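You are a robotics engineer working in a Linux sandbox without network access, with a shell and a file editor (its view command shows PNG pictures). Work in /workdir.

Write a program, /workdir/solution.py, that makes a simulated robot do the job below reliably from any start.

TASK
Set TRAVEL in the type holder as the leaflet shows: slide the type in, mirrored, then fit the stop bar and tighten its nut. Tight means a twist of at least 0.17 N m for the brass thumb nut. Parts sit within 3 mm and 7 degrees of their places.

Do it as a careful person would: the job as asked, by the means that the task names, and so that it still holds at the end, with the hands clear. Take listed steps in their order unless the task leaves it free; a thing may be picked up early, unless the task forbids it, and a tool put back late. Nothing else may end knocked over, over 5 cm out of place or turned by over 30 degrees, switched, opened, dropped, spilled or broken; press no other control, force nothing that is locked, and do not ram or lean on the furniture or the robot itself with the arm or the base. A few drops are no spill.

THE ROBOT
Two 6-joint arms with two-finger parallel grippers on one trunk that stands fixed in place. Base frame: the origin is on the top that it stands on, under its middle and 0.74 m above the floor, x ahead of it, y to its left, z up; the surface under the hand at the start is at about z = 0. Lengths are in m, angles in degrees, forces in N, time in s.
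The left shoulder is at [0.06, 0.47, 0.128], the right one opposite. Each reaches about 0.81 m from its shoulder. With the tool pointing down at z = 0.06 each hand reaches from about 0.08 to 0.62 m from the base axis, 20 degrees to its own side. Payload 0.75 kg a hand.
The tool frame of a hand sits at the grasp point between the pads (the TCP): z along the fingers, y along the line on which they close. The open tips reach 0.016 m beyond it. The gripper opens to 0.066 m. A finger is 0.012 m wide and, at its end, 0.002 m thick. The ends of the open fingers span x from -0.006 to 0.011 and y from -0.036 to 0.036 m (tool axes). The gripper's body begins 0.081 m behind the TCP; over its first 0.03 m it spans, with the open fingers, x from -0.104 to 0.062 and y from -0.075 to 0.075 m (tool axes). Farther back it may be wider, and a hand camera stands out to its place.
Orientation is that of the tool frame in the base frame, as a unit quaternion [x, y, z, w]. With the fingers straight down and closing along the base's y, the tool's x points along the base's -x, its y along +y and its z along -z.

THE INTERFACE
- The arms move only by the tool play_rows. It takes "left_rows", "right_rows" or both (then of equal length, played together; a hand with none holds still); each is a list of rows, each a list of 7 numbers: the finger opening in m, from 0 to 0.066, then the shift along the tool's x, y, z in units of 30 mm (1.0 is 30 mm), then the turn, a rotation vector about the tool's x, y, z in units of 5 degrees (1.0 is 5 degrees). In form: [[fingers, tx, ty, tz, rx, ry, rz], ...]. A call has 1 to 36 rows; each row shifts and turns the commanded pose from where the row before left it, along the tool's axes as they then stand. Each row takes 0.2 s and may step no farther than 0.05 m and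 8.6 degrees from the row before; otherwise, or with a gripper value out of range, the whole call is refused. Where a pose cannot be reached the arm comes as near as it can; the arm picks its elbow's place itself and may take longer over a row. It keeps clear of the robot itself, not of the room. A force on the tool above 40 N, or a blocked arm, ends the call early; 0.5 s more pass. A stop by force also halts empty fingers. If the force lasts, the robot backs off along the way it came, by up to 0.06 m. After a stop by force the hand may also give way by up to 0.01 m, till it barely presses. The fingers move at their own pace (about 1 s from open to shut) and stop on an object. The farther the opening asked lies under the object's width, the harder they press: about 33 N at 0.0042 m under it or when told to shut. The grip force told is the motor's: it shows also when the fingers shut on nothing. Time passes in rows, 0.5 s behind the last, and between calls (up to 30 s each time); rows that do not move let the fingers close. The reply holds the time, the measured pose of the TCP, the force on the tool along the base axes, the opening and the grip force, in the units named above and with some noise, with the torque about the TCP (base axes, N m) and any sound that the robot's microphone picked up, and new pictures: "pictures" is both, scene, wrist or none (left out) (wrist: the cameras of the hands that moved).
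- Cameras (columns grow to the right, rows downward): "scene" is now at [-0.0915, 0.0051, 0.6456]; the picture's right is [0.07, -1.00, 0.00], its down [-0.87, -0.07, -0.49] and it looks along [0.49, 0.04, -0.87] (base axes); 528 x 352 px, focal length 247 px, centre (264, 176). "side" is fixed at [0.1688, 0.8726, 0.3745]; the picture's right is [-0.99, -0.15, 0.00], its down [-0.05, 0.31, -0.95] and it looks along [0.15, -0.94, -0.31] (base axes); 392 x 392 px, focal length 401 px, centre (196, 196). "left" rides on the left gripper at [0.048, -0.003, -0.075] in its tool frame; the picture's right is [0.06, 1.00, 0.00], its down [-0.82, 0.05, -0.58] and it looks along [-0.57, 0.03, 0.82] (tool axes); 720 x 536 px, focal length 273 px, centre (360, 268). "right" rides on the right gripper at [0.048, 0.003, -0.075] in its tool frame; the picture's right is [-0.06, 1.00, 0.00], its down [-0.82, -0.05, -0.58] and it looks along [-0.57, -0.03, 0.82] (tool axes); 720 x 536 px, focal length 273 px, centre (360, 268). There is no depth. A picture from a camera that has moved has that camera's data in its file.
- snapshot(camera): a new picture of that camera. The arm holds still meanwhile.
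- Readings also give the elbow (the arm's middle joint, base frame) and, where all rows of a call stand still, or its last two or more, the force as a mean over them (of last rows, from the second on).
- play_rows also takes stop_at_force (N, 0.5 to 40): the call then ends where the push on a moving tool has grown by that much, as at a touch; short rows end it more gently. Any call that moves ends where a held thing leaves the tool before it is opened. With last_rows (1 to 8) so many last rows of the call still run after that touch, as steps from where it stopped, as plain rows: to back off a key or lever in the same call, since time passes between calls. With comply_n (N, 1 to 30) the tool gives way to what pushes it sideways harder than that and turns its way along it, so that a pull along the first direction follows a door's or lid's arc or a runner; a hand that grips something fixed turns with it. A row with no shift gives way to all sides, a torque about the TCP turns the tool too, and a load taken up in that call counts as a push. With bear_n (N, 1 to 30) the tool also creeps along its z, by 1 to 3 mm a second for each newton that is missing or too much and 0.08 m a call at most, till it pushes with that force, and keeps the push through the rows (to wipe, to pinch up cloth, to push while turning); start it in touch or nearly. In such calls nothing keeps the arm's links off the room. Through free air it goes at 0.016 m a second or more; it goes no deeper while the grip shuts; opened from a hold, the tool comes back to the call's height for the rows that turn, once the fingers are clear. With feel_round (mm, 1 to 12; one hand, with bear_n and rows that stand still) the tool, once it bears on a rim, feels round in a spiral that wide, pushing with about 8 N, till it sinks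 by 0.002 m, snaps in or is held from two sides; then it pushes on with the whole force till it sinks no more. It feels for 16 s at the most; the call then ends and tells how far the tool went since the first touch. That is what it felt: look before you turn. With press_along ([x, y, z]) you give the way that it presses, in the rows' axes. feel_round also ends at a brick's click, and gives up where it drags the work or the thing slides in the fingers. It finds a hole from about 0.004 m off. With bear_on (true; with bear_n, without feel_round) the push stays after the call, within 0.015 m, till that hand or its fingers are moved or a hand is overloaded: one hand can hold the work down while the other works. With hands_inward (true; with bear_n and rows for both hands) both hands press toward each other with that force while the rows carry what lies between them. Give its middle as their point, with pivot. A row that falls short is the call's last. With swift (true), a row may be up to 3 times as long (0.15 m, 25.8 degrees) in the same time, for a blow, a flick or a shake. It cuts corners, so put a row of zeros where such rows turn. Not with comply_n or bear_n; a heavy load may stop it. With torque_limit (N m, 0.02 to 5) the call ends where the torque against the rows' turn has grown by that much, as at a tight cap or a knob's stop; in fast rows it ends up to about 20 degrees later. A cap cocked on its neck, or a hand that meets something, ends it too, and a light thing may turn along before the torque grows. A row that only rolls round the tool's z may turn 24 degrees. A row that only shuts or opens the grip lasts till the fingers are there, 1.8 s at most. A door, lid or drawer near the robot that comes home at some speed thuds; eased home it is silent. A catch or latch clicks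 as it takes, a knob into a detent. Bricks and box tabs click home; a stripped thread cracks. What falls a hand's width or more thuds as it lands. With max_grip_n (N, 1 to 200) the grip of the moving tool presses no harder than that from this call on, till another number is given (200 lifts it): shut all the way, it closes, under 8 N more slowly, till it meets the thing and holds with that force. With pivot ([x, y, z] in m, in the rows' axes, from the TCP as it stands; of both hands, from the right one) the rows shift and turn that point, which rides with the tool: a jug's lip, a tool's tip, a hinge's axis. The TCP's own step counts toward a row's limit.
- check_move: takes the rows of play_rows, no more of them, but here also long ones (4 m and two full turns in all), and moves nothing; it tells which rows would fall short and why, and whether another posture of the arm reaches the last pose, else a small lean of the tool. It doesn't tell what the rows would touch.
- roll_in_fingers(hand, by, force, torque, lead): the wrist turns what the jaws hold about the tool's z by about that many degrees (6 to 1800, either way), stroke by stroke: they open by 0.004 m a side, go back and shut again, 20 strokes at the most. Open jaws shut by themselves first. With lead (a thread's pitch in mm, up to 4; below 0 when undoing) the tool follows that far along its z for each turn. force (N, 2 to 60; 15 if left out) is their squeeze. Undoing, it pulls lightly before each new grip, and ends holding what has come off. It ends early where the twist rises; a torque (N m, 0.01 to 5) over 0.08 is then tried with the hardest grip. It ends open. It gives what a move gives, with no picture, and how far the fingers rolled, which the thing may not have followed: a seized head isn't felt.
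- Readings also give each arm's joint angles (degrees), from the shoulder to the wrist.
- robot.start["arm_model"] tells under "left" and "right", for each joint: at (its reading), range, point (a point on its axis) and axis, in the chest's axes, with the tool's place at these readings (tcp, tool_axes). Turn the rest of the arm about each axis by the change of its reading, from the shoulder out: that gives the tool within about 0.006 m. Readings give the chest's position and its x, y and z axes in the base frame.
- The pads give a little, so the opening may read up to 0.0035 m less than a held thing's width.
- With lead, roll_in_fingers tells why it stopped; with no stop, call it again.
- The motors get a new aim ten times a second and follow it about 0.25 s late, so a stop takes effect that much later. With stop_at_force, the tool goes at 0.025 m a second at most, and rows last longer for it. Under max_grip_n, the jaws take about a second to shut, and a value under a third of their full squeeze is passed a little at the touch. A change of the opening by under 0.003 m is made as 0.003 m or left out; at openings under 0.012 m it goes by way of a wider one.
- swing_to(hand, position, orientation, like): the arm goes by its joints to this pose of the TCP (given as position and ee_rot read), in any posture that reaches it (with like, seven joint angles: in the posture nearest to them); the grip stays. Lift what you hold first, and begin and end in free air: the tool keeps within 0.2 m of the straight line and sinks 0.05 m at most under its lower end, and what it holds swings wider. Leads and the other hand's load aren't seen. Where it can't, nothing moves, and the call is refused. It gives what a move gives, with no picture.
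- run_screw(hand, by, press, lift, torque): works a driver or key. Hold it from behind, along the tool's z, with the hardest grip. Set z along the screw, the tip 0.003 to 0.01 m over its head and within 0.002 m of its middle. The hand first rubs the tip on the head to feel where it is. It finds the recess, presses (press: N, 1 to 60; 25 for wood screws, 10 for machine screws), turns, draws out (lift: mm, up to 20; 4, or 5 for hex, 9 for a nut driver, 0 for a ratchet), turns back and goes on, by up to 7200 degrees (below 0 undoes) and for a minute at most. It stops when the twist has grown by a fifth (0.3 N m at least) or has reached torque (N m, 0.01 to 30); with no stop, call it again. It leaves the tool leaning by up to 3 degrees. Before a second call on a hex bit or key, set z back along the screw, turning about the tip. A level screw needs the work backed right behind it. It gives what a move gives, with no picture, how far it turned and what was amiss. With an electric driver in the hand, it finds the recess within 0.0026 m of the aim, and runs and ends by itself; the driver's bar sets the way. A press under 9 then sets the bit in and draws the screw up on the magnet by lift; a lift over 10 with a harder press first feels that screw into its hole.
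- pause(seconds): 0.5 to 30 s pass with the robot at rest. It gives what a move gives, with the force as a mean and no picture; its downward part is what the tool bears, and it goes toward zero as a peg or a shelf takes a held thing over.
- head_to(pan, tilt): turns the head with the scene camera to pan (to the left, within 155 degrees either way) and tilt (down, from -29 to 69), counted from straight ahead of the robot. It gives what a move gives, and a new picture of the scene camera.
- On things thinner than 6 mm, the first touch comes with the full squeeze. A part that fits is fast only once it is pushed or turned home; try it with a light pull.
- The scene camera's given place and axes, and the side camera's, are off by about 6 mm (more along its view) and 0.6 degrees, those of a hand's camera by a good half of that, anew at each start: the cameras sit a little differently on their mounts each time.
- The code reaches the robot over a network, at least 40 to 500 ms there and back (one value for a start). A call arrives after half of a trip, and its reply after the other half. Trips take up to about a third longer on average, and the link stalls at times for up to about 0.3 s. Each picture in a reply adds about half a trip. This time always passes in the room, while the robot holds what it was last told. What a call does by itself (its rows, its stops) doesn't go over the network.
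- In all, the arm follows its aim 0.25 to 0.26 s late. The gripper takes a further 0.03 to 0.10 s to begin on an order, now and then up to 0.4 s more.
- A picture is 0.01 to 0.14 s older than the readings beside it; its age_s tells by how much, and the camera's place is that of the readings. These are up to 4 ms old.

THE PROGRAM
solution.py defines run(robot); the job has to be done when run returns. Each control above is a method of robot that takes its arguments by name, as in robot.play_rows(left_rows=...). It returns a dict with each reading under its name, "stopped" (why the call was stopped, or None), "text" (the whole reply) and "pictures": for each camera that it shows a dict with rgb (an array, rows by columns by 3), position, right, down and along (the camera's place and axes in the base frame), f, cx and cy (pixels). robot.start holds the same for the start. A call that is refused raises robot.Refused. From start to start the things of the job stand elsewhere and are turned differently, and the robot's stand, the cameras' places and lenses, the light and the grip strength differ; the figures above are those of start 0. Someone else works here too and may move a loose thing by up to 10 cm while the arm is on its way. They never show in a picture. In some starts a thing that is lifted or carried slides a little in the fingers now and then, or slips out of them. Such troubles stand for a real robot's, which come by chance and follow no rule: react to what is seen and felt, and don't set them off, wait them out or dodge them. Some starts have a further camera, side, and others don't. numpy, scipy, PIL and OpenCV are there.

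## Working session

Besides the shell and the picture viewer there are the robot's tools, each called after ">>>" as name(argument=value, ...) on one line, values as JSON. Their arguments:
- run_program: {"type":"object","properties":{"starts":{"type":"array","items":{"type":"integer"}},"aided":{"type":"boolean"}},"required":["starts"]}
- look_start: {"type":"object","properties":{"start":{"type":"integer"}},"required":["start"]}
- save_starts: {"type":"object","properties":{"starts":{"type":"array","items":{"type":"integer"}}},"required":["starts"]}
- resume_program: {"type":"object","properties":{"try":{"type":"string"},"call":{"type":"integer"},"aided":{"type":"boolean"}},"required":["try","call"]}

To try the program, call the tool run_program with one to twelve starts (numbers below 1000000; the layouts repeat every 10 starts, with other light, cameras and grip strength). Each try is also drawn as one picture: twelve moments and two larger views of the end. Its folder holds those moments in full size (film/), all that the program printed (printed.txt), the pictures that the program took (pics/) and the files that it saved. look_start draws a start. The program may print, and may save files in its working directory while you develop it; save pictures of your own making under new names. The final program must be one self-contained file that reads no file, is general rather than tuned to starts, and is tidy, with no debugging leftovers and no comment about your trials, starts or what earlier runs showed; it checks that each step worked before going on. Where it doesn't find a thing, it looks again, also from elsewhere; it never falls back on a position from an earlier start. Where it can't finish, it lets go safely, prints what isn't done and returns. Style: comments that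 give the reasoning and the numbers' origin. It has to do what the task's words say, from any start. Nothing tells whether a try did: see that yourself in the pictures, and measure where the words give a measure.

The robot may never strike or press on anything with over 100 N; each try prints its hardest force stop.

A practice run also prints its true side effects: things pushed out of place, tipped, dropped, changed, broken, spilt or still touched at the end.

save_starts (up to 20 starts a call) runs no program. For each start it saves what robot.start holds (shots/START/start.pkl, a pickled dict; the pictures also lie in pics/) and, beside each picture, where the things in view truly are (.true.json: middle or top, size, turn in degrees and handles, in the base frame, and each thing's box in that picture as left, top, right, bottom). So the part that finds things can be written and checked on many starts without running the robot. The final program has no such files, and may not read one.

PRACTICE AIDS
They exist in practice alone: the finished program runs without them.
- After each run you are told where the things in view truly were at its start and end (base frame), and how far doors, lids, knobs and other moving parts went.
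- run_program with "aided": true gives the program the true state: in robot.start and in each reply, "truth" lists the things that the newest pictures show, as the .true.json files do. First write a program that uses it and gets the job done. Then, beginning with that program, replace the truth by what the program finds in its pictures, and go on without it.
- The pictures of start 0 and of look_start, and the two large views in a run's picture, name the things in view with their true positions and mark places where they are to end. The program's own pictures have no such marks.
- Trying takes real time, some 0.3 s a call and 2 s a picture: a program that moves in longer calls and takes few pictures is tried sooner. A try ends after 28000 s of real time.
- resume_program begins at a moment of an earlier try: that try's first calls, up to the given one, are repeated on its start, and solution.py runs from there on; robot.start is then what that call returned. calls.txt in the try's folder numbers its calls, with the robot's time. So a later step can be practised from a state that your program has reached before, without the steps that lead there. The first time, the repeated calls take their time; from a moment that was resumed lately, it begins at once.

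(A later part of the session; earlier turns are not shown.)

```bash
cd /workdir && ls && wc -l src/*.py && cat build.sh && cat src/10_base.py src/20_arm.py
```

```text
__pycache__
an1.py
an2.pkl
an2.py
an3.py
an3b.py
an4.py
an5.py
an6.py
ba0.py
build.sh
exp
fakearm.py
g1.py
g2.py
gl.pkl
hf.py
kin.py
lag.py
lag2.py
lag3.py
lag4.py
lag5.py
lay.py
lib_tmp.py
logs.py
mkresume.py
mont.py
pics
po.pkl
runs
shots
show.py
solution.py
src
start0
summ.py
t1.py
t10.py
t11.py
t12.py
t13.py
t14.py
t15.py
t16.py
t2.py
t3.py
t4.py
t5.py
t6.py
t7.py
t8.py
t9.py
v
   60 src/10_base.py
  234 src/20_arm.py
  168 src/30_edges.py
  135 src/40_models.py
  180 src/50_parts.py
  260 src/60_job.py
 1037 total
#!/bin/bash
# usage: build.sh [dev files...]
cd /workdir; cat src/*.py "$@" > solution.py; python -m py_compile solution.py && wc -l solution.py
import cv2
import numpy as np
from scipy.ndimage import map_coordinates
from scipy.spatial.transform import Rotation


class Trouble(Exception):
    """A step did not work; the text says what was seen."""


# ---------------------------------------------------------------- geometry
# Poses are 4 x 4 matrices. Lengths are in mm and angles in degrees, except
# joint angles and rotation vectors, which are in radians.

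inv = np.linalg.inv
norm = np.linalg.norm


def motion(shift=(0, 0, 0), turn=(0, 0, 0)):
    pose = np.eye(4)
    pose[:3, :3] = cv2.Rodrigues(np.array(turn, float))[0]
    pose[:3, 3] = shift
    return pose


def at(x=0.0, y=0.0, z=0.0, yaw=0.0):
    return motion((x, y, z), (0, 0, np.radians(yaw)))


def down(x=0.0, y=0.0, z=0.0, yaw=0.0, lean=0.0):
    """Fingertips at a point, pointing down and, by lean, forward along the yaw."""
    return at(x, y, z, yaw) @ motion(turn=(0, np.radians(180 - lean), 0))


def moved(pose, points):
    return np.asarray(points, float) @ pose[:3, :3].T + pose[:3, 3]


def turn_of(pose):
    return Rotation.from_matrix(pose[:3, :3]).as_rotvec()


def gap(pose, goal):
    """Shift and turn, along the base axes, that take pose to goal."""
    return np.r_[goal[:3, 3] - pose[:3, 3], turn_of(goal @ inv(pose))]


def yaw_of(pose):
    """Heading, read off the y axis, which a leaning tool keeps level."""
    return np.degrees(np.arctan2(-pose[0, 1], pose[1, 1]))


def tilt_of(pose):
    return np.degrees(np.arccos(np.clip(pose[2, 2], -1, 1)))


def wrapped(angle, period=360):
    return (angle + period / 2) % period - period / 2


# -------------------------------------------------------------------- arms

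TIP = np.array([3.0, 0, 16])    # the middle between the fingertips, from the TCP
OPEN = 66.0
JOINTS = [0, 1, 3, 4, 5, 6]     # the third joint of the readings is a dummy
LEAST_TURN = np.radians([0.03, 0.03, 0.04, 0.06, 0.06, 0.15])   # smaller turns are worth under 0.3 mm

# What the readings do not show, and how large it may be: an offset of each joint,
# sag of four joints per mm of lever, a shift of the arm and the camera's seat.
OFFSET, SAG, SHIFT, SEAT = slice(0, 6), slice(6, 10), slice(10, 13), slice(13, 19)
SAGGING = [1, 2, 3, 4]
ERROR_SIGMA = np.r_[np.radians([1, 0.7, 1, 3, 3, 3]), [1.5e-5] * 4, [3] * 3,
                    [3] * 3, [np.radians(0.3)] * 3]

# The cameras' seats as the task gives them, moved from the TCP to the fingertips.
CAMERA_SEAT = {
    "left": motion((48, -3, -75) - TIP, np.radians([-28.09, -26.46, 83.61])),
    "right": motion((48, 3, -75) - TIP, np.radians([-26.87, -28.54, 90.21])),
}


class Lag:
    """Foretells how far the joints of an arm come to rest from their aims, from its last moves
    (a Gaussian process). A joint's way is 1 or -1 as it last turned, and 0 if it stood still."""

    def __init__(self, chain):
        self.chain = chain
        self.q, self.way, self.extra, self.weights = np.zeros((4, 0, 6))

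    def typical(self, q, way):
        """Sag and friction as the readings of both arms showed them. At the shoulder
        both grow with the hand's lever, here in units of 100 mm."""
        lever = -self.chain(q)[1][2, 1] / 100
        sag, friction = [0, 0.33 * lever - 0.8, -0.1, 0, 0.2, 0], [0.32, 0.15 * lever, 0.5, 0.15, 0.15, 0.3]
        return np.radians(sag - way * friction)

    def kinship(self, q, way, index):
        """Moves are akin by posture, by way and by time. The spreads, in degrees, are those
        that foretold logged moves best."""
        near = np.exp(-((q[:, None, 1:] - self.q[:, 1:]) ** 2).sum(2) / (2 * np.radians(24) ** 2))
        recent = np.exp(-np.abs(index[:, None] - np.arange(len(self.q))) / 3)
        same = way.T[:, :, None] * self.way.T[:, None]
        return 0.4 ** 2 + 0.1 ** 2 * same + near * (0.22 ** 2 + 0.08 ** 2 * same) + recent * 0.13 ** 2 * (1 + same)

    def learn(self, q, way, lag):
        extra = lag - self.typical(q, way)
        self.q, self.way, self.extra = (np.vstack([old[-150:], new]) for old, new in
                                        ((self.q, q), (self.way, way), (self.extra, extra)))
        noise = np.where(self.way.T == 0, 10, 0.1)[:, None] ** 2 * np.eye(len(self.q))
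        kinship = self.kinship(self.q, self.way, np.arange(len(self.q)))
        self.weights = np.linalg.solve(kinship + noise, self.extra.T[..., None])[..., 0].T

    def expected(self, q, way):
        kinship = self.kinship(q[None], way[None], np.array([len(self.q)]))[:, 0].T
        return self.typical(q, way) + (kinship * self.weights).sum(0)


class Arm:
    """One arm, steered by the true pose of the point between its fingertips."""

    def __init__(self, robot, side):
        self.robot, self.side = robot, side
        model = robot.start["arm_model"][side]
        chest = np.array(robot.start["chest position"])
        self.zero = np.radians(model["at"])[JOINTS]
        self.limits = np.radians(model["range"])[JOINTS]
        self.points = 1000 * (np.array(model["point"])[JOINTS] + chest)
        axes = np.array(model["axis"])[JOINTS]
        self.axes = axes / norm(axes, axis=1)[:, None]
        turn = Rotation.from_matrix(np.array(model["tool_axes"]).T).as_rotvec()
        self.zero_pose = motion(1000 * (model["tcp"] + chest), turn)
        self.roll_way = np.r_[np.zeros(5), np.sign(self.axes[5] @ self.zero_pose[:3, 2])]
        self.error = np.zeros(len(ERROR_SIGMA))
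        self.frame = np.eye(4)      # takes this arm's base frame to the one that both arms share
        self.read(robot.start)
        self.aim = self.q.copy()
        self.opening = self.width
        self.lag = Lag(self.chain)

    def chain(self, q):
        """TCP pose and Jacobian of the arm as drawn."""
        link, axes, points = np.eye(4), [], []
        for axis, point, angle in zip(self.axes, self.points, q - self.zero):
            axes.append(link[:3, :3] @ axis)
            points.append(moved(link, point))
            step = motion(turn=axis * angle)
            step[:3, 3] = point - step[:3, :3] @ point
            link = link @ step
        pose = link @ self.zero_pose
        return pose, np.vstack([np.cross(axes, pose[:3, 3] - np.array(points)).T, np.array(axes).T])

    def true_chain(self, q, error=None):
        """Fingertip pose and Jacobian with the hidden errors allowed for."""
        error = self.error if error is None else error
        bent = q + error[OFFSET]
        bent[SAGGING] -= error[SAG] * self.chain(q)[1][2, SAGGING]
        pose, jacobian = self.chain(bent)
        jacobian[:3] += np.cross(jacobian[3:].T, pose[:3, :3] @ TIP).T
        return self.frame @ motion(error[SHIFT]) @ pose @ motion(TIP), jacobian

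    def seat(self, error=None):
        seat = (self.error if error is None else error)[SEAT]
        return motion(seat[:3]) @ CAMERA_SEAT[self.side] @ motion(turn=seat[3:])

    @property
    def pose(self):
        return self.true_chain(self.q)[0]

    def solve(self, chain, goal, q):
        """Joint angles near q that bring chain to goal, or None."""
        weight = np.r_[1, 1, 1, 200, 200, 200]      # the hand is some 200 mm long
        for _ in range(40):
            pose, jacobian = chain(q)
            miss, jacobian = gap(pose, goal) * weight, jacobian * weight[:, None]
            if norm(miss) < 0.02:
                return q
            step = np.linalg.solve(jacobian.T @ jacobian + np.eye(6), jacobian.T @ miss)
            q = q + step * min(1, 0.3 / np.abs(step).max())
        return None

    def joints_for(self, goal, q=None):
        """Joint angles for a true pose, well inside the limits, or None."""
        q = self.solve(self.true_chain, goal, self.q if q is None else q)
        if q is None:
            return None
        q = np.r_[q[:5], wrapped(q[5], 2 * np.pi)]
        margin = np.radians([4, 4, 20, 4, 4, 4])    # a stretched elbow is soft and wayward
        return q if np.all((q > self.limits[:, 0] + margin) & (q < self.limits[:, 1] - margin)) else None

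    def read(self, reply):
        turn = Rotation.from_quat(reply[self.side + "_ee_rot"]).as_rotvec()
        pose = motion(1000 * np.array(reply[self.side + "_position"]), turn)
        coarse = np.radians(reply[self.side + "_joint angles"])[JOINTS]
        fine = self.solve(self.chain, pose, coarse)     # the pose is told with more digits
        self.q = coarse if fine is None else fine
        self.width = 1000 * reply[self.side + "_width"]
        self.reply = reply

    def play(self, aims, rest=1, picture=False, **options):
        """Run through joint aims; the rows are the steps between their TCP poses."""
        opening = float(np.clip(self.opening, 0, OPEN)) / 1000
        rows, last = [], self.chain(self.aim)[0]
        for aim in aims:
            pose = self.chain(aim)[0]
            step = inv(last) @ pose
            rows.append([opening, *(step[:3, 3] / 30).tolist(), *(np.degrees(turn_of(step)) / 5).tolist()])
            last = pose
        rows += [[opening, 0, 0, 0, 0, 0, 0]] * rest
        for first in range(0, len(rows), 36):
            pictures = "wrist" if picture and first + 36 >= len(rows) else "none"
            self.read(self.robot.play_rows(**{self.side + "_rows": rows[first:first + 36]},
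                                           pictures=pictures, **options))
            if self.reply["stopped"] or "out of reach" in self.reply["text"]:
                self.aim = self.q.copy()
                return False
        if len(aims):
            self.aim = aims[-1]
        return True

    def plan(self, start, goal, q, pace):
        """Joint angles along a straight line that eases in and out, or None."""
        def heading(pose):
            # The wrist cannot roll through the direction that faces the shoulder.
            away = np.degrees(np.arctan2(*(pose[1::-1, 3] - self.points[0, 1::-1])))
            return away + wrapped(yaw_of(pose) - away)

        yaws = heading(start), heading(goal)
        first, last = (motion(turn=turn_of(at(yaw=-yaw) @ pose)) for yaw, pose in zip(yaws, (start, goal)))
        tilt = turn_of(inv(first) @ last)
        shift = goal[:3, 3] - start[:3, 3]
        # Easing makes the middle rows 1.57 times the mean; 8.6 degrees a row is the limit.
        count = int(max(norm(shift) / pace, np.hypot(yaws[1] - yaws[0], np.degrees(norm(tilt))) / 4.5)) + 1
        path = []
        for part in (1 - np.cos(np.pi * np.arange(1, count + 1) / count)) / 2:
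            pose = at(*(start[:3, 3] + part * shift), yaws[0] + part * (yaws[1] - yaws[0]))
            q = self.joints_for(pose @ first @ motion(turn=part * tilt), q)
            if q is None:
                return None
            path.append(q)
        return path

    def move(self, *goals, pace=20, touching=False, **options):
        """Go through true poses, at a mean of pace mm a row. Each joint's aim leads by its
        lag, so that the hand follows the line even where a joint turns back."""
        start, path = self.pose, [self.q]
        for goal in goals:
            leg = self.plan(start, goal, path[-1], pace)
            if leg is None:
                raise Trouble("the %s hand cannot reach %s" % (self.side, np.round(goal[:3, 3])))
            start, path = goal, path + leg
        aims, held, way = [], self.q.copy(), np.zeros(6)
        for q in path[1:]:
            moves = np.abs(q - held) > LEAST_TURN
            way[moves], held[moves] = np.sign(q - held)[moves], q[moves]
            aims.append(held - self.lag.expected(q, way))
        if not self.play(aims, **options):
            raise Trouble("the %s arm was stopped: %s" % (self.side, self.reply["stopped"] or "out of reach"))
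        if not touching:
            # A joint that stuck, though it was to turn a little, lags by more than it shows.
            stuck = (np.abs(self.q - path[0]) < np.radians(0.04)) & (np.ptp(path, axis=0) < np.radians(0.5))
            self.lag.learn(self.q, way, self.q - self.aim - way * stuck * np.radians(0.1))

    def settle(self, goal, within=0.6, tries=8):
        """Correct until the fingertips are that near to goal, or twice that in height."""
        for _ in range(tries):
            miss = gap(self.pose, goal)
            if norm(miss[:3] * (1, 1, 0.5)) < within and np.degrees(norm(miss[3:])) < 0.3 + within / 2:
                break
            self.move(goal, pace=2, rest=0)
        note("      settle", _, gap(self.pose, goal)[:3], np.degrees(gap(self.pose, goal)[3:]))  # DEV

    def roll(self, angle, pace=8, **options):
        """Turn the wrist alone, clockwise as seen from behind it; tells whether it got through."""
        steps = np.linspace(0, np.radians(angle), int(np.ceil(abs(angle) / pace)) + 1)[1:]
        return self.play([self.aim + step * self.roll_way for step in steps], **options)

    def twist(self):
        """The torque with which the wrist turns clockwise, its own friction included, in N m."""
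        return -self.chain(self.q)[0][:3, 2] @ self.reply[self.side + "_wrist_torque"]

    def relax(self):
        """Stop pressing on whatever the hand touches."""
        self.move(self.pose, touching=True)

    def set_fingers(self, opening, rest=4, **options):
        self.opening = opening
        self.play([], rest=rest, **options)

    def look(self):
        if self.side not in self.reply["pictures"]:
            self.reply["pictures"] = self.robot.snapshot(camera=self.side)["pictures"]
        return Shot(self)
```

```bash
cd /workdir && cat src/30_edges.py src/40_models.py
```

```text
# ---------------------------------------------------------------- pictures

WARM, LIGHT = 0, 1      # the two layers of a shot in which edges are sought


class Shot:
    """A hand camera's picture with the arm's state at that time."""

    def __init__(self, arm):
        picture = arm.reply["pictures"][arm.side]
        self.arm, self.q, self.width, self.rgb = arm, arm.q, arm.width, picture["rgb"]
        self.focal = picture["f"]
        self.centre = np.array([picture["cx"], picture["cy"]]) - 0.5
        self.size = np.array(self.rgb.shape[1::-1])
        soft = cv2.GaussianBlur(self.rgb.astype(np.float32), (0, 0), 0.7)
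        red, blue = soft[..., 0], soft[..., 2]
        self.colours = [red + 8, blue + 8, soft.mean(2) + 8]
        # Both layers are ratios, so that they change little with light and shade.
        self.layers = [(red - blue) / (red + blue + 16), np.log(self.colours[2])]
        self.hidden = np.zeros(red.shape, np.uint8)
        for side in (-1, 1):
            for bulk in FINGER_BULK:
                self.hide((bulk + (0, self.width / 2, 0)) * (1, side, 1), inv(arm.seat()))

    def camera(self, error=None):
        return self.arm.true_chain(self.q, error)[0] @ self.arm.seat(error)

    def project(self, points):
        return points[..., :2] / np.maximum(points[..., 2:], 1) * self.focal + self.centre

    def hide(self, corners, to_camera):
        hull = cv2.convexHull(np.int32(self.project(moved(to_camera, corners))))
        cv2.fillConvexPoly(self.hidden, hull, 1)

    def pixel(self, image, uv):
        uv = np.clip(np.rint(uv), 0, self.size - 1).astype(int)
        return image[uv[..., 1], uv[..., 0]]

    def shows(self, uv, fingers=False):
        inside = np.all((uv > 3) & (uv < self.size - 4), axis=-1)
        return inside if fingers else inside & (self.pixel(self.hidden, uv) == 0)


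def sample(image, uv):
    return map_coordinates(image, [uv[..., 1], uv[..., 0]], order=1, mode="nearest")


class Outline:
    """Points along the edges of a thing. Each has the edge's direction, the way out of the
    face that it bounds, and how much each layer is expected to rise that way. Where both
    rises are 0, any step of brightness or colour counts. Blur makes a bright face look
    larger; swell is by how many pixels it may."""

    def __init__(self, on_fingers=False, swell=0):
        self.table = np.zeros((0, 11))
        self.on_fingers, self.swell = on_fingers, swell

    points = property(lambda self: self.table[:, :3])
    along = property(lambda self: self.table[:, 3:6])
    out = property(lambda self: self.table[:, 6:9])
    rise = property(lambda self: self.table[:, 9:])

    def line(self, start, end, out, rise, spacing):
        start, run = np.array(start, float), np.subtract(end, start)
        count = max(1, round(norm(run) / spacing))
        points = start + (0.05 + 0.9 * (np.arange(count)[:, None] + 0.5) / count) * run
        rest = np.tile(np.r_[run / norm(run), out, rise], (count, 1))
        self.table = np.vstack([self.table, np.c_[points, rest]])
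        return self

    def path(self, corners, z, rise, spacing):
        """Level edges through corners, with their face on the left."""
        for (x0, y0), (x1, y1) in zip(corners, corners[1:]):
            out = np.array([y1 - y0, x0 - x1, 0]) / np.hypot(y1 - y0, x1 - x0)
            self.line((x0, y0, z), (x1, y1, z), out, rise, spacing)
        return self

    def circle(self, x, y, z, radius, rise, spacing):
        """The rim of a disc, or of a hole if the radius is below 0."""
        angles = np.linspace(0, 2 * np.pi, int(2 * np.pi * abs(radius) / spacing) + 1) * np.sign(radius)
        return self.path(list(zip(x + radius * np.cos(angles), y + radius * np.sin(angles))), z, rise, spacing)


def seen_edges(shot, outline, to_camera):
    """Pixels of an outline's points, their outward directions, and which are in view."""
    points = moved(to_camera, outline.points)
    uv = shot.project(points)
    along = shot.project(points + 0.1 * outline.along @ to_camera[:3, :3].T) - uv
    out = shot.project(points + 0.1 * outline.out @ to_camera[:3, :3].T) - uv
    across = along[:, ::-1] * (1, -1) / (norm(along, axis=1)[:, None] + 1e-9)
    across *= np.sign((across * out).sum(1))[:, None]
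    return uv, across, shot.shows(uv, outline.on_fingers) & (points[:, 2] > 20)


def find_edges(shot, outline, to_camera, reach):
    """Seeks each edge up to reach pixels to either side of where it is expected. Gives the
    points for which one was found, the pixel found and the direction across the edge."""
    uv, across, shown = seen_edges(shot, outline, to_camera)
    offsets = np.arange(-reach - 0.5, reach + 0.6, 0.5)
    grid = (uv[:, None, None] + offsets[:, None, None] * across[:, None, None]
            + np.array([-1, 0, 1])[:, None] * (across[:, ::-1] * (1, -1))[:, None, None])
    # Relative slopes, but linear in the pixels, or blur would shift an edge to its dark side.
    profiles = [sample(colour, grid).mean(2) for colour in shot.colours]
    red, blue, light = (2 * np.gradient(p, axis=1) / p.mean(1, keepdims=True) for p in profiles)
    warm = (red - blue) / 2
    signed = outline.rise.any(1)
    slope = np.where(signed[:, None], warm * outline.rise[:, :1] + light * outline.rise[:, 1:],
                     np.hypot(light, 1.5 * warm))
    index = np.arange(len(uv))
    peak = slope[:, 1:-1].argmax(1) + 1
    before, top, after = (slope[index, peak + k] for k in (-1, 0, 1))
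    offset = offsets[peak] + 0.25 * (before - after) / np.minimum(before - 2 * top + after, -1e-9)
    # Grain, felt and the wood's figure give slopes of about 0.01 a pixel.
    found = shown & (top > np.where(signed, 0.02, 0.03)) & (top >= before) & (top >= after) & (signed | (reach < 4))
    return index[found], (uv + offset[:, None] * across)[found], across[found], shown


def contrast(shot, outline, to_camera, shifts, step=3):
    """How well an outline fits at each of some shifts (camera axes), from -1 to 1."""
    _, across, _ = seen_edges(shot, outline, to_camera)
    signed = outline.rise.any(1)
    uv = shot.project(moved(to_camera, outline.points[signed]) + shifts[:, None])
    inner, outer = uv - step * across[signed], uv + step * across[signed]
    rise = sum((shot.pixel(layer, outer) - shot.pixel(layer, inner)) * outline.rise[signed, k]
               for k, layer in enumerate(shot.layers))
    shown = shot.shows(inner, outline.on_fingers) & shot.shows(outer, outline.on_fingers)
    return ((np.clip(rise / 0.15, -1, 1) - 0.3) * shown).mean(1)


def fit(views, start, sigma, reaches=(6, 3, 2, 2), prior=None):
    """Adjusts numbers so that outlines lie on their edges. A view is (shot, outline, place),
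    where place(numbers) is the pose from the outline to the camera. The numbers are
    expected within sigma of prior. Gives them and, for each view, the share of the points
    in view that have an edge within a pixel, and how many those are."""
    numbers = np.array(start, float)
    prior = numbers.copy() if prior is None else prior
    for reach in reaches:
        edges = [find_edges(shot, outline, place(numbers), reach) for shot, outline, place in views]

        def misses(values):
            return [((shot.project(moved(place(values), outline.points[index])) - uv) * across).sum(1)
                    for (shot, outline, place), (index, uv, across, _) in zip(views, edges)]

        miss = np.concatenate(misses(numbers))
        slopes = [(np.concatenate(misses(numbers + 0.001 * nudge)) - miss) / 0.001 for nudge in np.diag(sigma)]
        swell = np.concatenate([np.full(len(edge[0]), view[1].swell) for view, edge in zip(views, edges)])
        slopes, step = np.array(slopes + [swell]).T, np.zeros(len(sigma) + 1)
        for _ in range(4):      # Cauchy weights keep wrong edges from pulling
            weighted = slopes.T / (1 + ((miss + slopes @ step) / (reach / 3)) ** 2)
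            step = -np.linalg.solve(weighted @ slopes + np.eye(len(step)),
                                    weighted @ miss + np.r_[(numbers - prior) / sigma, 0])
        numbers += step[:-1] * sigma
    near = [int((np.abs(miss) < 1).sum()) for miss in misses(numbers)]
    return numbers, [(count / max(1, edge[3].sum()), count) for count, edge in zip(near, edges)]


def top_view(shot, centre, half, z, scale):
    """The shot as seen from above on the level z, half mm around centre at scale mm a pixel.
    Gives the two layers, where they are valid, and the base x and y of the rows and columns."""
    xs, ys = (c + np.arange(-h, h + 0.01, scale) for c, h in zip(centre, np.broadcast_to(half, 2)))
    grid = np.stack(np.meshgrid(xs, ys, [z], indexing="ij"), -1)[:, :, 0]
    points = moved(inv(shot.camera()), grid)
    uv = shot.project(points).astype(np.float32)
    layers = [cv2.remap(layer, uv, None, cv2.INTER_LINEAR, borderMode=cv2.BORDER_REPLICATE)
              for layer in shot.layers]
    return layers, shot.shows(uv) & (points[..., 2] > 20), xs, ys


# ------------------------------------------------------- fingers and holder
# All sizes below were measured in hand camera pictures from several sides.

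# A finger, from the middle of its tip's inner edge (tool axes, y outward). It grows
# wider and thicker toward the hand, and its inner face falls back.
FINGER_HALF, FINGER_THICK = 5.0, 1.5
FRONT_EDGE, BACK_EDGE = np.array([0.2, 0.447, -1]), np.array([-0.355, 0.096, -1])
# Corners of the blade and the base, which hide the room, with a margin of some pixels.
FINGER_BULK = [np.array([(6.5, -1, 0), (6.5, 3, 0), (-6, -1, 0), (16, 23, -42), (-25, 3, -55), (0, 25, -65)]),
               np.array([(14, 10, -38), (14, 150, -38), (-25, 3, -55), (-50, 4, -80), (-50, 150, -80)])]


def finger_outline(width):
    outline, rise = Outline(on_fingers=True), (0, 0.3)
    front, back = np.array([FINGER_HALF, width / 2, 0]), np.array([-FINGER_HALF, width / 2, 0])
    outer = front + (0, FINGER_THICK, 0)
    for side in (-1, 1):
        mirror = 1, side, 1
        outline.line(front * mirror, back * mirror, (0, 0, 1), rise, 0.8)
        outline.line(back * mirror, (back + 25 * BACK_EDGE) * mirror, (-1, 0, 0), rise, 1.6)
        outline.line(outer * mirror, (outer + 20 * FRONT_EDGE) * mirror, (0, side, 0), rise, 1.4)
    return outline


# The holder's frame: its middle on the table, y along the channel to the closed end.
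HOLDER_HALF = 27.0, 120.5
LANDING, RAILS = 13.0, 21.0     # heights of the channel's floor and of the rails beside it
MOUTH_Y, THROAT_Y, END_Y = -67.0, -54.9, 110.8
MOUTH_HALF, SLOT_HALF = 10.0, 5.4
POST_X, POST_Y = 19.0, -43.0    # the pin is at -x, the stud at +x
STUD_TOP = 39.0


def holder_outline(free_to):
    """The rim, and the channel's edges from the mouth up to the y where type may hide them."""
    x, y = HOLDER_HALF
    outline, to_wood, bevelled = Outline(), (1, 0), x - 0.4
    outline.path([(-bevelled, MOUTH_Y - 6), (-bevelled, -y), (bevelled, -y), (bevelled, MOUTH_Y - 6)],
                 LANDING - 0.2, to_wood, 2.5)
    outline.path([(x, MOUTH_Y), (x, y), (-x, y), (-x, MOUTH_Y)], RAILS, to_wood, 3)
    for side in (1, -1):
        mouth = [(x, MOUTH_Y), (MOUTH_HALF, MOUTH_Y), (SLOT_HALF, THROAT_Y)]
        outline.path([(side * u, v) for u, v in mouth], RAILS, (0, 0), 1.5)
        outline.path([(side * SLOT_HALF, THROAT_Y), (side * SLOT_HALF, free_to)], RAILS, (0, 0), 3)
    return outline.path([(SLOT_HALF, END_Y), (-SLOT_HALF, END_Y)], RAILS, (0, 0), 3)


HOLDER, FILLED_HOLDER = holder_outline(END_Y), holder_outline(POST_Y)


def spot_holder(shot):
    """The pose of the grey bar on the wood that has the holder's size, roughly, or None."""
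    scale = 3.0
    (warm, light), valid, xs, ys = top_view(shot, (300, 100), (210, 420), RAILS - 4, scale)
    wood = np.median(warm[valid])
    steel = (warm < 0.5 * wood) & (light > np.median(light[valid]) - 1.0)   # the trays' felt is dark
    field = np.where(valid, np.where(steel, 1, -1), 0).astype(np.float32)
    x, y = np.meshgrid(*[np.arange(-50, 51) * scale] * 2, indexing="ij")
    best = 0.55, None
    for yaw in range(-60, 61, 3):
        across, along, _ = np.abs(moved(at(yaw=-yaw), np.stack([x, y, 0 * x], -1))).T.transpose(0, 2, 1)
        inside = (across < HOLDER_HALF[0]) & (along < HOLDER_HALF[1])
        around = (across < HOLDER_HALF[0] + 20) & (along < HOLDER_HALF[1] + 20) & ~inside
        kernel = (inside / inside.sum() - around / around.sum()) / 2
        score = cv2.filter2D(field, -1, kernel.astype(np.float32), borderType=cv2.BORDER_CONSTANT)
        row, column = np.unravel_index(score.argmax(), score.shape)
        if score[row, column] > best[0]:
            best = score[row, column], at(xs[row], ys[column], 0, yaw)
    return best[1]


def nudged(pose, numbers):
    return pose @ motion(numbers[:3], numbers[3:])


def match_holder(shot, holder, span, turn):
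    """The holder's pose in the camera, sought within span mm and turn degrees of holder."""
    to_camera, best = inv(shot.camera()), (-1, None)
    steps = np.arange(-span, span + 0.1, 1.5)
    shifts = np.stack(np.meshgrid(steps, steps, [0]), -1).reshape(-1, 3)
    for yaw in np.arange(-turn, turn + 0.1, 1):
        pose = holder @ at(yaw=yaw)
        scores = contrast(shot, HOLDER, to_camera @ pose, shifts @ to_camera[:3, :3].T)
        if scores.max() > best[0]:
            best = scores.max(), to_camera @ motion(shifts[scores.argmax()]) @ pose
    numbers, [(share, count)] = fit([(shot, HOLDER, lambda n: nudged(best[1], n))], np.zeros(6),
                                    np.r_[8, 8, 8, np.radians([2, 2, 2])], (10, 6, 3, 2))
    return nudged(best[1], numbers), share, count


def match_fingers(shot):
    """The shift of the camera's seat that puts the fingertips where the shot has them."""
    arm, steps = shot.arm, np.arange(-9, 9.1, 0.5)
    shifts = np.stack(np.meshgrid(steps, steps, np.arange(-8, 8.1, 2)), -1).reshape(-1, 3)
    to_camera = inv(CAMERA_SEAT[arm.side])
    scores = contrast(shot, finger_outline(shot.width), to_camera, shifts, step=2)
    return -CAMERA_SEAT[arm.side][:3, :3] @ shifts[scores.argmax()]


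def calibrate(arm, sights, holder, closely):
    """Finds the arm's hidden errors and the holder's pose from sights of the holder, each a
    shot and the holder's pose in its camera. Tells how well each shot then fits."""
    sigma = np.r_[ERROR_SIGMA, 100, 100, 1]
    numbers, count = np.r_[arm.error, 0, 0, 0], len(ERROR_SIGMA)
    seat = arm.error[SEAT][:3].copy()
    marks = [HOLDER.points[seen_edges(shot, HOLDER, pose)[2]][::10] for shot, pose in sights]

    def holder_at(values):
        return holder @ motion((*values[count:-1], 0), (0, 0, values[-1]))

    def place(shot):
        return lambda values: inv(shot.camera(values[:count])) @ holder_at(values)

    def misses(values):
        pixels = [shot.project(moved(place(shot)(values), points)) - shot.project(moved(pose, points))
                  for (shot, pose), points in zip(sights, marks)]
        return np.concatenate([np.ravel(p) / 3 for p in pixels] + [(values[SEAT][:3] - seat) / 0.5, values / sigma])

    # First agree with the separate sights, by the pixels of the holder's outline...
    for _ in range(4):
        miss = misses(numbers)
        slopes = np.array([misses(numbers + 0.001 * nudge) - miss for nudge in np.diag(sigma)]).T / 0.001
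        step = np.zeros(len(sigma))
        for _ in range(5):
            weighted = slopes.T / (1 + np.abs(miss + slopes @ step))
            step = -np.linalg.solve(weighted @ slopes, weighted @ miss)
        numbers += step * sigma
    # ...then lay the holder's and the fingers' edges on all pictures at once.
    views = [(shot, HOLDER, place(shot)) for shot, _ in sights]
    views += [(shot, finger_outline(shot.width), lambda n: inv(arm.seat(n[:count]))) for shot, _ in sights]
    numbers, quality = fit(views, numbers, sigma, (5, 3, 2, 2) if closely else (5,), prior=np.zeros(len(sigma)))
    arm.error = numbers[:count]
    return holder_at(numbers), [share for share, _ in quality]
```

```bash
cd /workdir && cat src/50_parts.py
```

```text
# ------------------------------------------------------------------- parts
# A part's frame is the middle of its underside, with the axes that it has in the holder.

# The width of each type and the corners of its mirrored glyph (x,y in 0.1 mm, holes after "|").
GLYPHS = {
    "ornament": (14.0, "71,0 0,51 -71,0 0,-51 | 27,0 0,-19 -27,0 0,19"),
    "L": (15.4, "-95,-66 -81,-65 -73,-48 76,-47 81,-62 95,-61 95,9 79,10 77,-11 -74,-10 -73,43 -32,51 "
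          "-31,68 -95,61"),
    "E": (16.0, "-95,-69 -80,-69 -76,-52 75,-50 80,-70 95,-70 95,58 42,61 42,45 71,42 74,-13 13,-12 "
          "11,22 31,25 30,39 -30,40 -31,25 -10,23 -9,-13 -74,-11 -73,47 -37,55 -37,69 -95,66"),
    "V": (18.9, "-95,9 -95,-10 75,-71 80,-85 95,-84 95,-13 81,-13 76,-28 -31,12 76,49 80,36 95,35 95,85 "
          "79,82 75,69"),
    "A": (20.3, "-95,-92 -80,-89 -74,-78 95,-21 95,17 -72,76 -80,91 -95,89 -95,11 -78,10 -74,27 -34,13 "
          "-35,-43 -74,-55 -77,-36 -95,-35 | -13,-36 -12,8 59,-15"),
    "R": (18.0, "-95,-78 -79,-78 -75,-63 75,-63 79,-80 95,-80 95,11 82,42 57,55 22,55 0,46 -14,29 -75,64 "
          "-80,80 -95,79 -95,29 -18,-9 -17,-23 -76,-24 -78,-5 -95,-5 | 2,-24 6,3 16,15 46,19 73,8 74,-24"),
    "T": (17.1, "-95,-43 -80,-43 -75,-19 75,-19 73,-57 37,-60 37,-75 95,-75 95,75 37,75 37,60 73,57 75,20 "
          "-75,21 -80,44 -95,44"),
    "K": (20.5, "-95,92 -95,36 -9,-20 -19,-31 -75,-30 -80,-8 -95,-9 -95,-93 -79,-93 -75,-73 76,-72 80,-92 "
          "95,-93 95,-13 79,-9 76,-31 10,-31 75,33 79,22 95,23 95,78 78,78 75,59 23,10 -75,77 -80,92"),
    "P": (15.5, "-95,-65 -78,-66 -75,-49 76,-49 80,-66 95,-68 95,18 87,45 68,65 23,68 -4,59 -22,36 -24,-7 "
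          "-74,-7 -79,18 -95,18 | -2,-8 3,17 23,25 63,25 75,9 76,-9"),
}
ANY_STEP, DARKER = (0, 0), (0, -0.3)


def rectangle(x, y):
    return [(x, -y), (x, y), (-x, y), (-x, -y), (x, -y)]


class Part:
    """What a kind of part looks like from above. It repeats after a turn of period degrees."""

    sure = 0.8      # the parts score over 0.85 from near by, and other things under 0.75

    def __init__(self, name, half, top, period, outline):
        self.name, self.half, self.top, self.period, self.outline = name, np.array(half), top, period, outline
        x, y = np.meshgrid(*(np.arange(1.25 - h, h - 1.2, 0.5) for h in half), indexing="ij")
        self.face = np.c_[x.ravel(), y.ravel(), np.full(x.size, top)]

    def colours(self, shot, to_camera):
        """Warmth and light of the points of the top face that show, and which those are."""
        uv = shot.project(moved(to_camera, self.face))
        shown = shot.shows(uv)
        return sample(shot.layers[WARM], uv[shown]), sample(shot.layers[LIGHT], uv[shown]), shown


class Letter(Part):
    """A brass type: a bright glyph, raised by 2 mm over a dark face."""

    def __init__(self, name):
        width, text = GLYPHS[name]
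        loops = [np.array([pair.split(",") for pair in loop.split()], float) / 10 for loop in text.split("|")]
        outline = Outline(swell=0.5)
        for loop in loops:
            outline.path([*loop, loop[0]], 21, DARKER, 0.8)
        super().__init__(name, (12, width / 2), 21, 180 if name == "ornament" else 360, outline)
        inside = [[cv2.pointPolygonTest(np.float32(loop), (x, y), True) for x, y, _ in self.face] for loop in loops]
        depth = np.min([inside[0], *-np.array(inside[1:])], axis=0)
        clear = np.abs(depth) > 0.5     # not blurred by an edge
        self.face, self.ink = self.face[clear], depth[clear] > 0

    def likeness(self, shot, to_camera):
        warm, light, shown = self.colours(shot, to_camera)
        ink = self.ink[shown]
        if shown.mean() < 0.6 or not 0 < ink.mean() < 1 or np.median(warm) < 0.08:
            return 0
        bright = light > (np.median(light[ink]) + np.median(light[~ink])) / 2
        return 1 - 4 * np.mean(bright != ink)       # the most alike, V and a turned A, differ in a tenth


class Plain(Part):
    """A part of one colour, told by its warmth and by its light against the wood's."""

    def __init__(self, name, half, top, period, outline, warm, light):
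        super().__init__(name, half, top, period, outline)
        self.warm, self.light = warm, light

    def likeness(self, shot, to_camera):
        warm, light, shown = self.colours(shot, to_camera)
        if shown.mean() < 0.6:
            return 0
        light = light - np.percentile(shot.layers[LIGHT][::8, ::8], 85)
        return float(self.warm[0] < np.median(warm) < self.warm[1] and self.light[0] < np.median(light) < self.light[1])


def bar_outline():
    outline = Outline().path(rectangle(27, 7), 10, ANY_STEP, 1.2)
    return outline.circle(POST_X, 0, 10, -3.25, ANY_STEP, 0.6).circle(-POST_X, 0, 10, -3.25, ANY_STEP, 0.6)


LETTERS = {name: Letter(name) for name in GLYPHS}
SPACER = Plain("spacer", (12, 6), 19, 180, Outline().path(rectangle(11.8, 5.8), 19, ANY_STEP, 0.8),
               warm=(-0.12, 0.16), light=(-0.8, 2))
BAR = Plain("stop bar", (27, 7), 10, 180, bar_outline(), warm=(-0.12, 0.16), light=(-4, -0.7))
NUT = Plain("thumb nut", (12, 12), 15, 1,
            Outline().circle(0, 0, 15, 12, ANY_STEP, 1.5).circle(0, 0, 15, -3.1, DARKER, 0.5),
            warm=(0.22, 1), light=(-2.5, 2))

STANDING = np.r_[3, 3, 3, np.radians([0.3, 0.3, 5])]    # how far a spotted pose may be off
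HANGING = np.r_[3, 3, 3, np.radians([3, 6, 5])]


def spot(shot, part, centre, half, floor, yaws=None, count=4):
    """Likely poses of a part that stands on the level floor near centre, best first."""
    z = floor + part.top
    scale = float(np.clip(1.3 * (shot.camera()[2, 3] - z) / shot.focal, 0.5, 1.0))
    radius = norm(part.outline.points[:, :2], axis=1).max()
    layers, valid, xs, ys = top_view(shot, centre, np.add(half, radius), z, scale)
    valid = cv2.erode(valid.astype(np.uint8), np.ones((3, 3)))
    # Slopes as complex numbers, capped so that a faint edge counts nearly as a bold one.
    # Squared, they lose their sign and keep their direction.
    warm, light = (np.dot(np.stack(np.gradient(cv2.GaussianBlur(layer, (0, 0), 0.7)), -1), (1, 1j)) * valid
                   for layer in layers)
    signed = light / np.sqrt(np.abs(light) ** 2 + 0.04 ** 2)
    either = (light ** 2 + 2 * warm ** 2) / (np.abs(light) ** 2 + 2 * np.abs(warm) ** 2 + 0.02 ** 2)
    rise, size = np.sign(part.outline.rise[:, 1]), int(radius / scale) + 1
    if yaws is None:
        yaws = np.arange(0, part.period, 100 / radius)      # the outline moves by 1.7 mm a step
    scores = np.zeros((len(yaws), *valid.shape), np.float32)
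    for score, yaw in zip(scores, yaws):
        cells = np.rint(moved(at(yaw=yaw), part.outline.points)[:, :2] / scale).astype(int) + size
        out = moved(at(yaw=yaw), part.outline.out)[:, :2] @ (1, 1j)
        for field, weights in ((signed, out * rise), (either, out ** 2 * (rise == 0))):
            for take in (np.real, np.imag) if weights.any() else ():
                kernel = np.zeros((2 * size + 1,) * 2, np.float32)
                np.add.at(kernel, tuple(cells.T), take(weights) / len(cells))
                score += cv2.filter2D(np.float32(take(field)), -1, kernel, borderType=cv2.BORDER_CONSTANT)
    best, poses = scores.max(0), []
    best[np.abs(xs - centre[0]) > np.broadcast_to(half, 2)[0]] = 0
    best[:, np.abs(ys - centre[1]) > np.broadcast_to(half, 2)[1]] = 0
    while len(poses) < count and best.max() > 0.25:
        row, column = np.unravel_index(best.argmax(), best.shape)
        poses.append(at(xs[row], ys[column], floor, yaws[scores[:, row, column].argmax()]))
        cv2.circle(best, (int(column), int(row)), int(3 / scale), 0, -1)
    return poses


def examine(shot, part, pose, sigma=STANDING):
    """Lays a part's outline on the shot. Gives its pose, the share of its edges that fit,
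    and how like the part its face looks there, both from 0 to 1."""
    to_camera = inv(shot.camera()) @ pose @ at(z=part.top)
    numbers, [(share, count)] = fit([(shot, part.outline, lambda n: nudged(to_camera, n) @ at(z=-part.top))],
                                    np.zeros(6), sigma, (3, 2, 2))
    to_camera = nudged(to_camera, numbers) @ at(z=-part.top)
    if count < 0.2 * len(part.outline.points):
        return pose, 0, 0
    return shot.camera() @ to_camera, share, part.likeness(shot, to_camera)


def find(shot, part, centre, half, floor, count=4):
    """Poses near centre, at any yaw, that look like the part, with their scores, best first."""
    found = [examine(shot, part, pose) for pose in spot(shot, part, centre, half, floor, None, count)]
    return sorted(((min(share, likeness), pose) for pose, share, likeness in found), key=lambda pair: -pair[0])


def identify(shot, part, centre, half, floor):
    """As find, but only what surely is that part and no other letter."""
    found = [(score, pose) for score, pose in find(shot, part, centre, half, floor) if score > part.sure]
    rivals = [letter for letter in LETTERS.values() if letter is not part and isinstance(part, Letter)]
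    return [(score, pose) for score, pose in found
            if all(other < score for rival in rivals for other, _ in find(shot, rival, pose[:2, 3], 3, floor, 1))]


def track(shot, part, pose, sigma=STANDING):
    """The exact pose of a known part that is near pose, or None. Only its edges are asked
    for, since the fingers cast shadows on its face."""
    yaws = yaw_of(pose) + (np.arange(-16, 17, 4) if part.period > 1 else np.zeros(1))
    guesses = [pose] + spot(shot, part, pose[:2, 3], 6, pose[2, 3], yaws, 3)
    seen, share, _ = max((examine(shot, part, guess, sigma) for guess in guesses), key=lambda result: result[1])
    note("      track", part.name, (inv(pose) @ seen)[:3, 3], np.degrees(turn_of(inv(pose) @ seen)), round(share, 2))  # DEV
    return seen if share > 0.7 else None


def facing(pose, like, part):
    """Of the poses in which a part looks the same as in pose, the one turned most like another."""
    turn = wrapped(yaw_of(pose) - yaw_of(like))
    return pose @ at(yaw=wrapped(turn, part.period) - turn)
```

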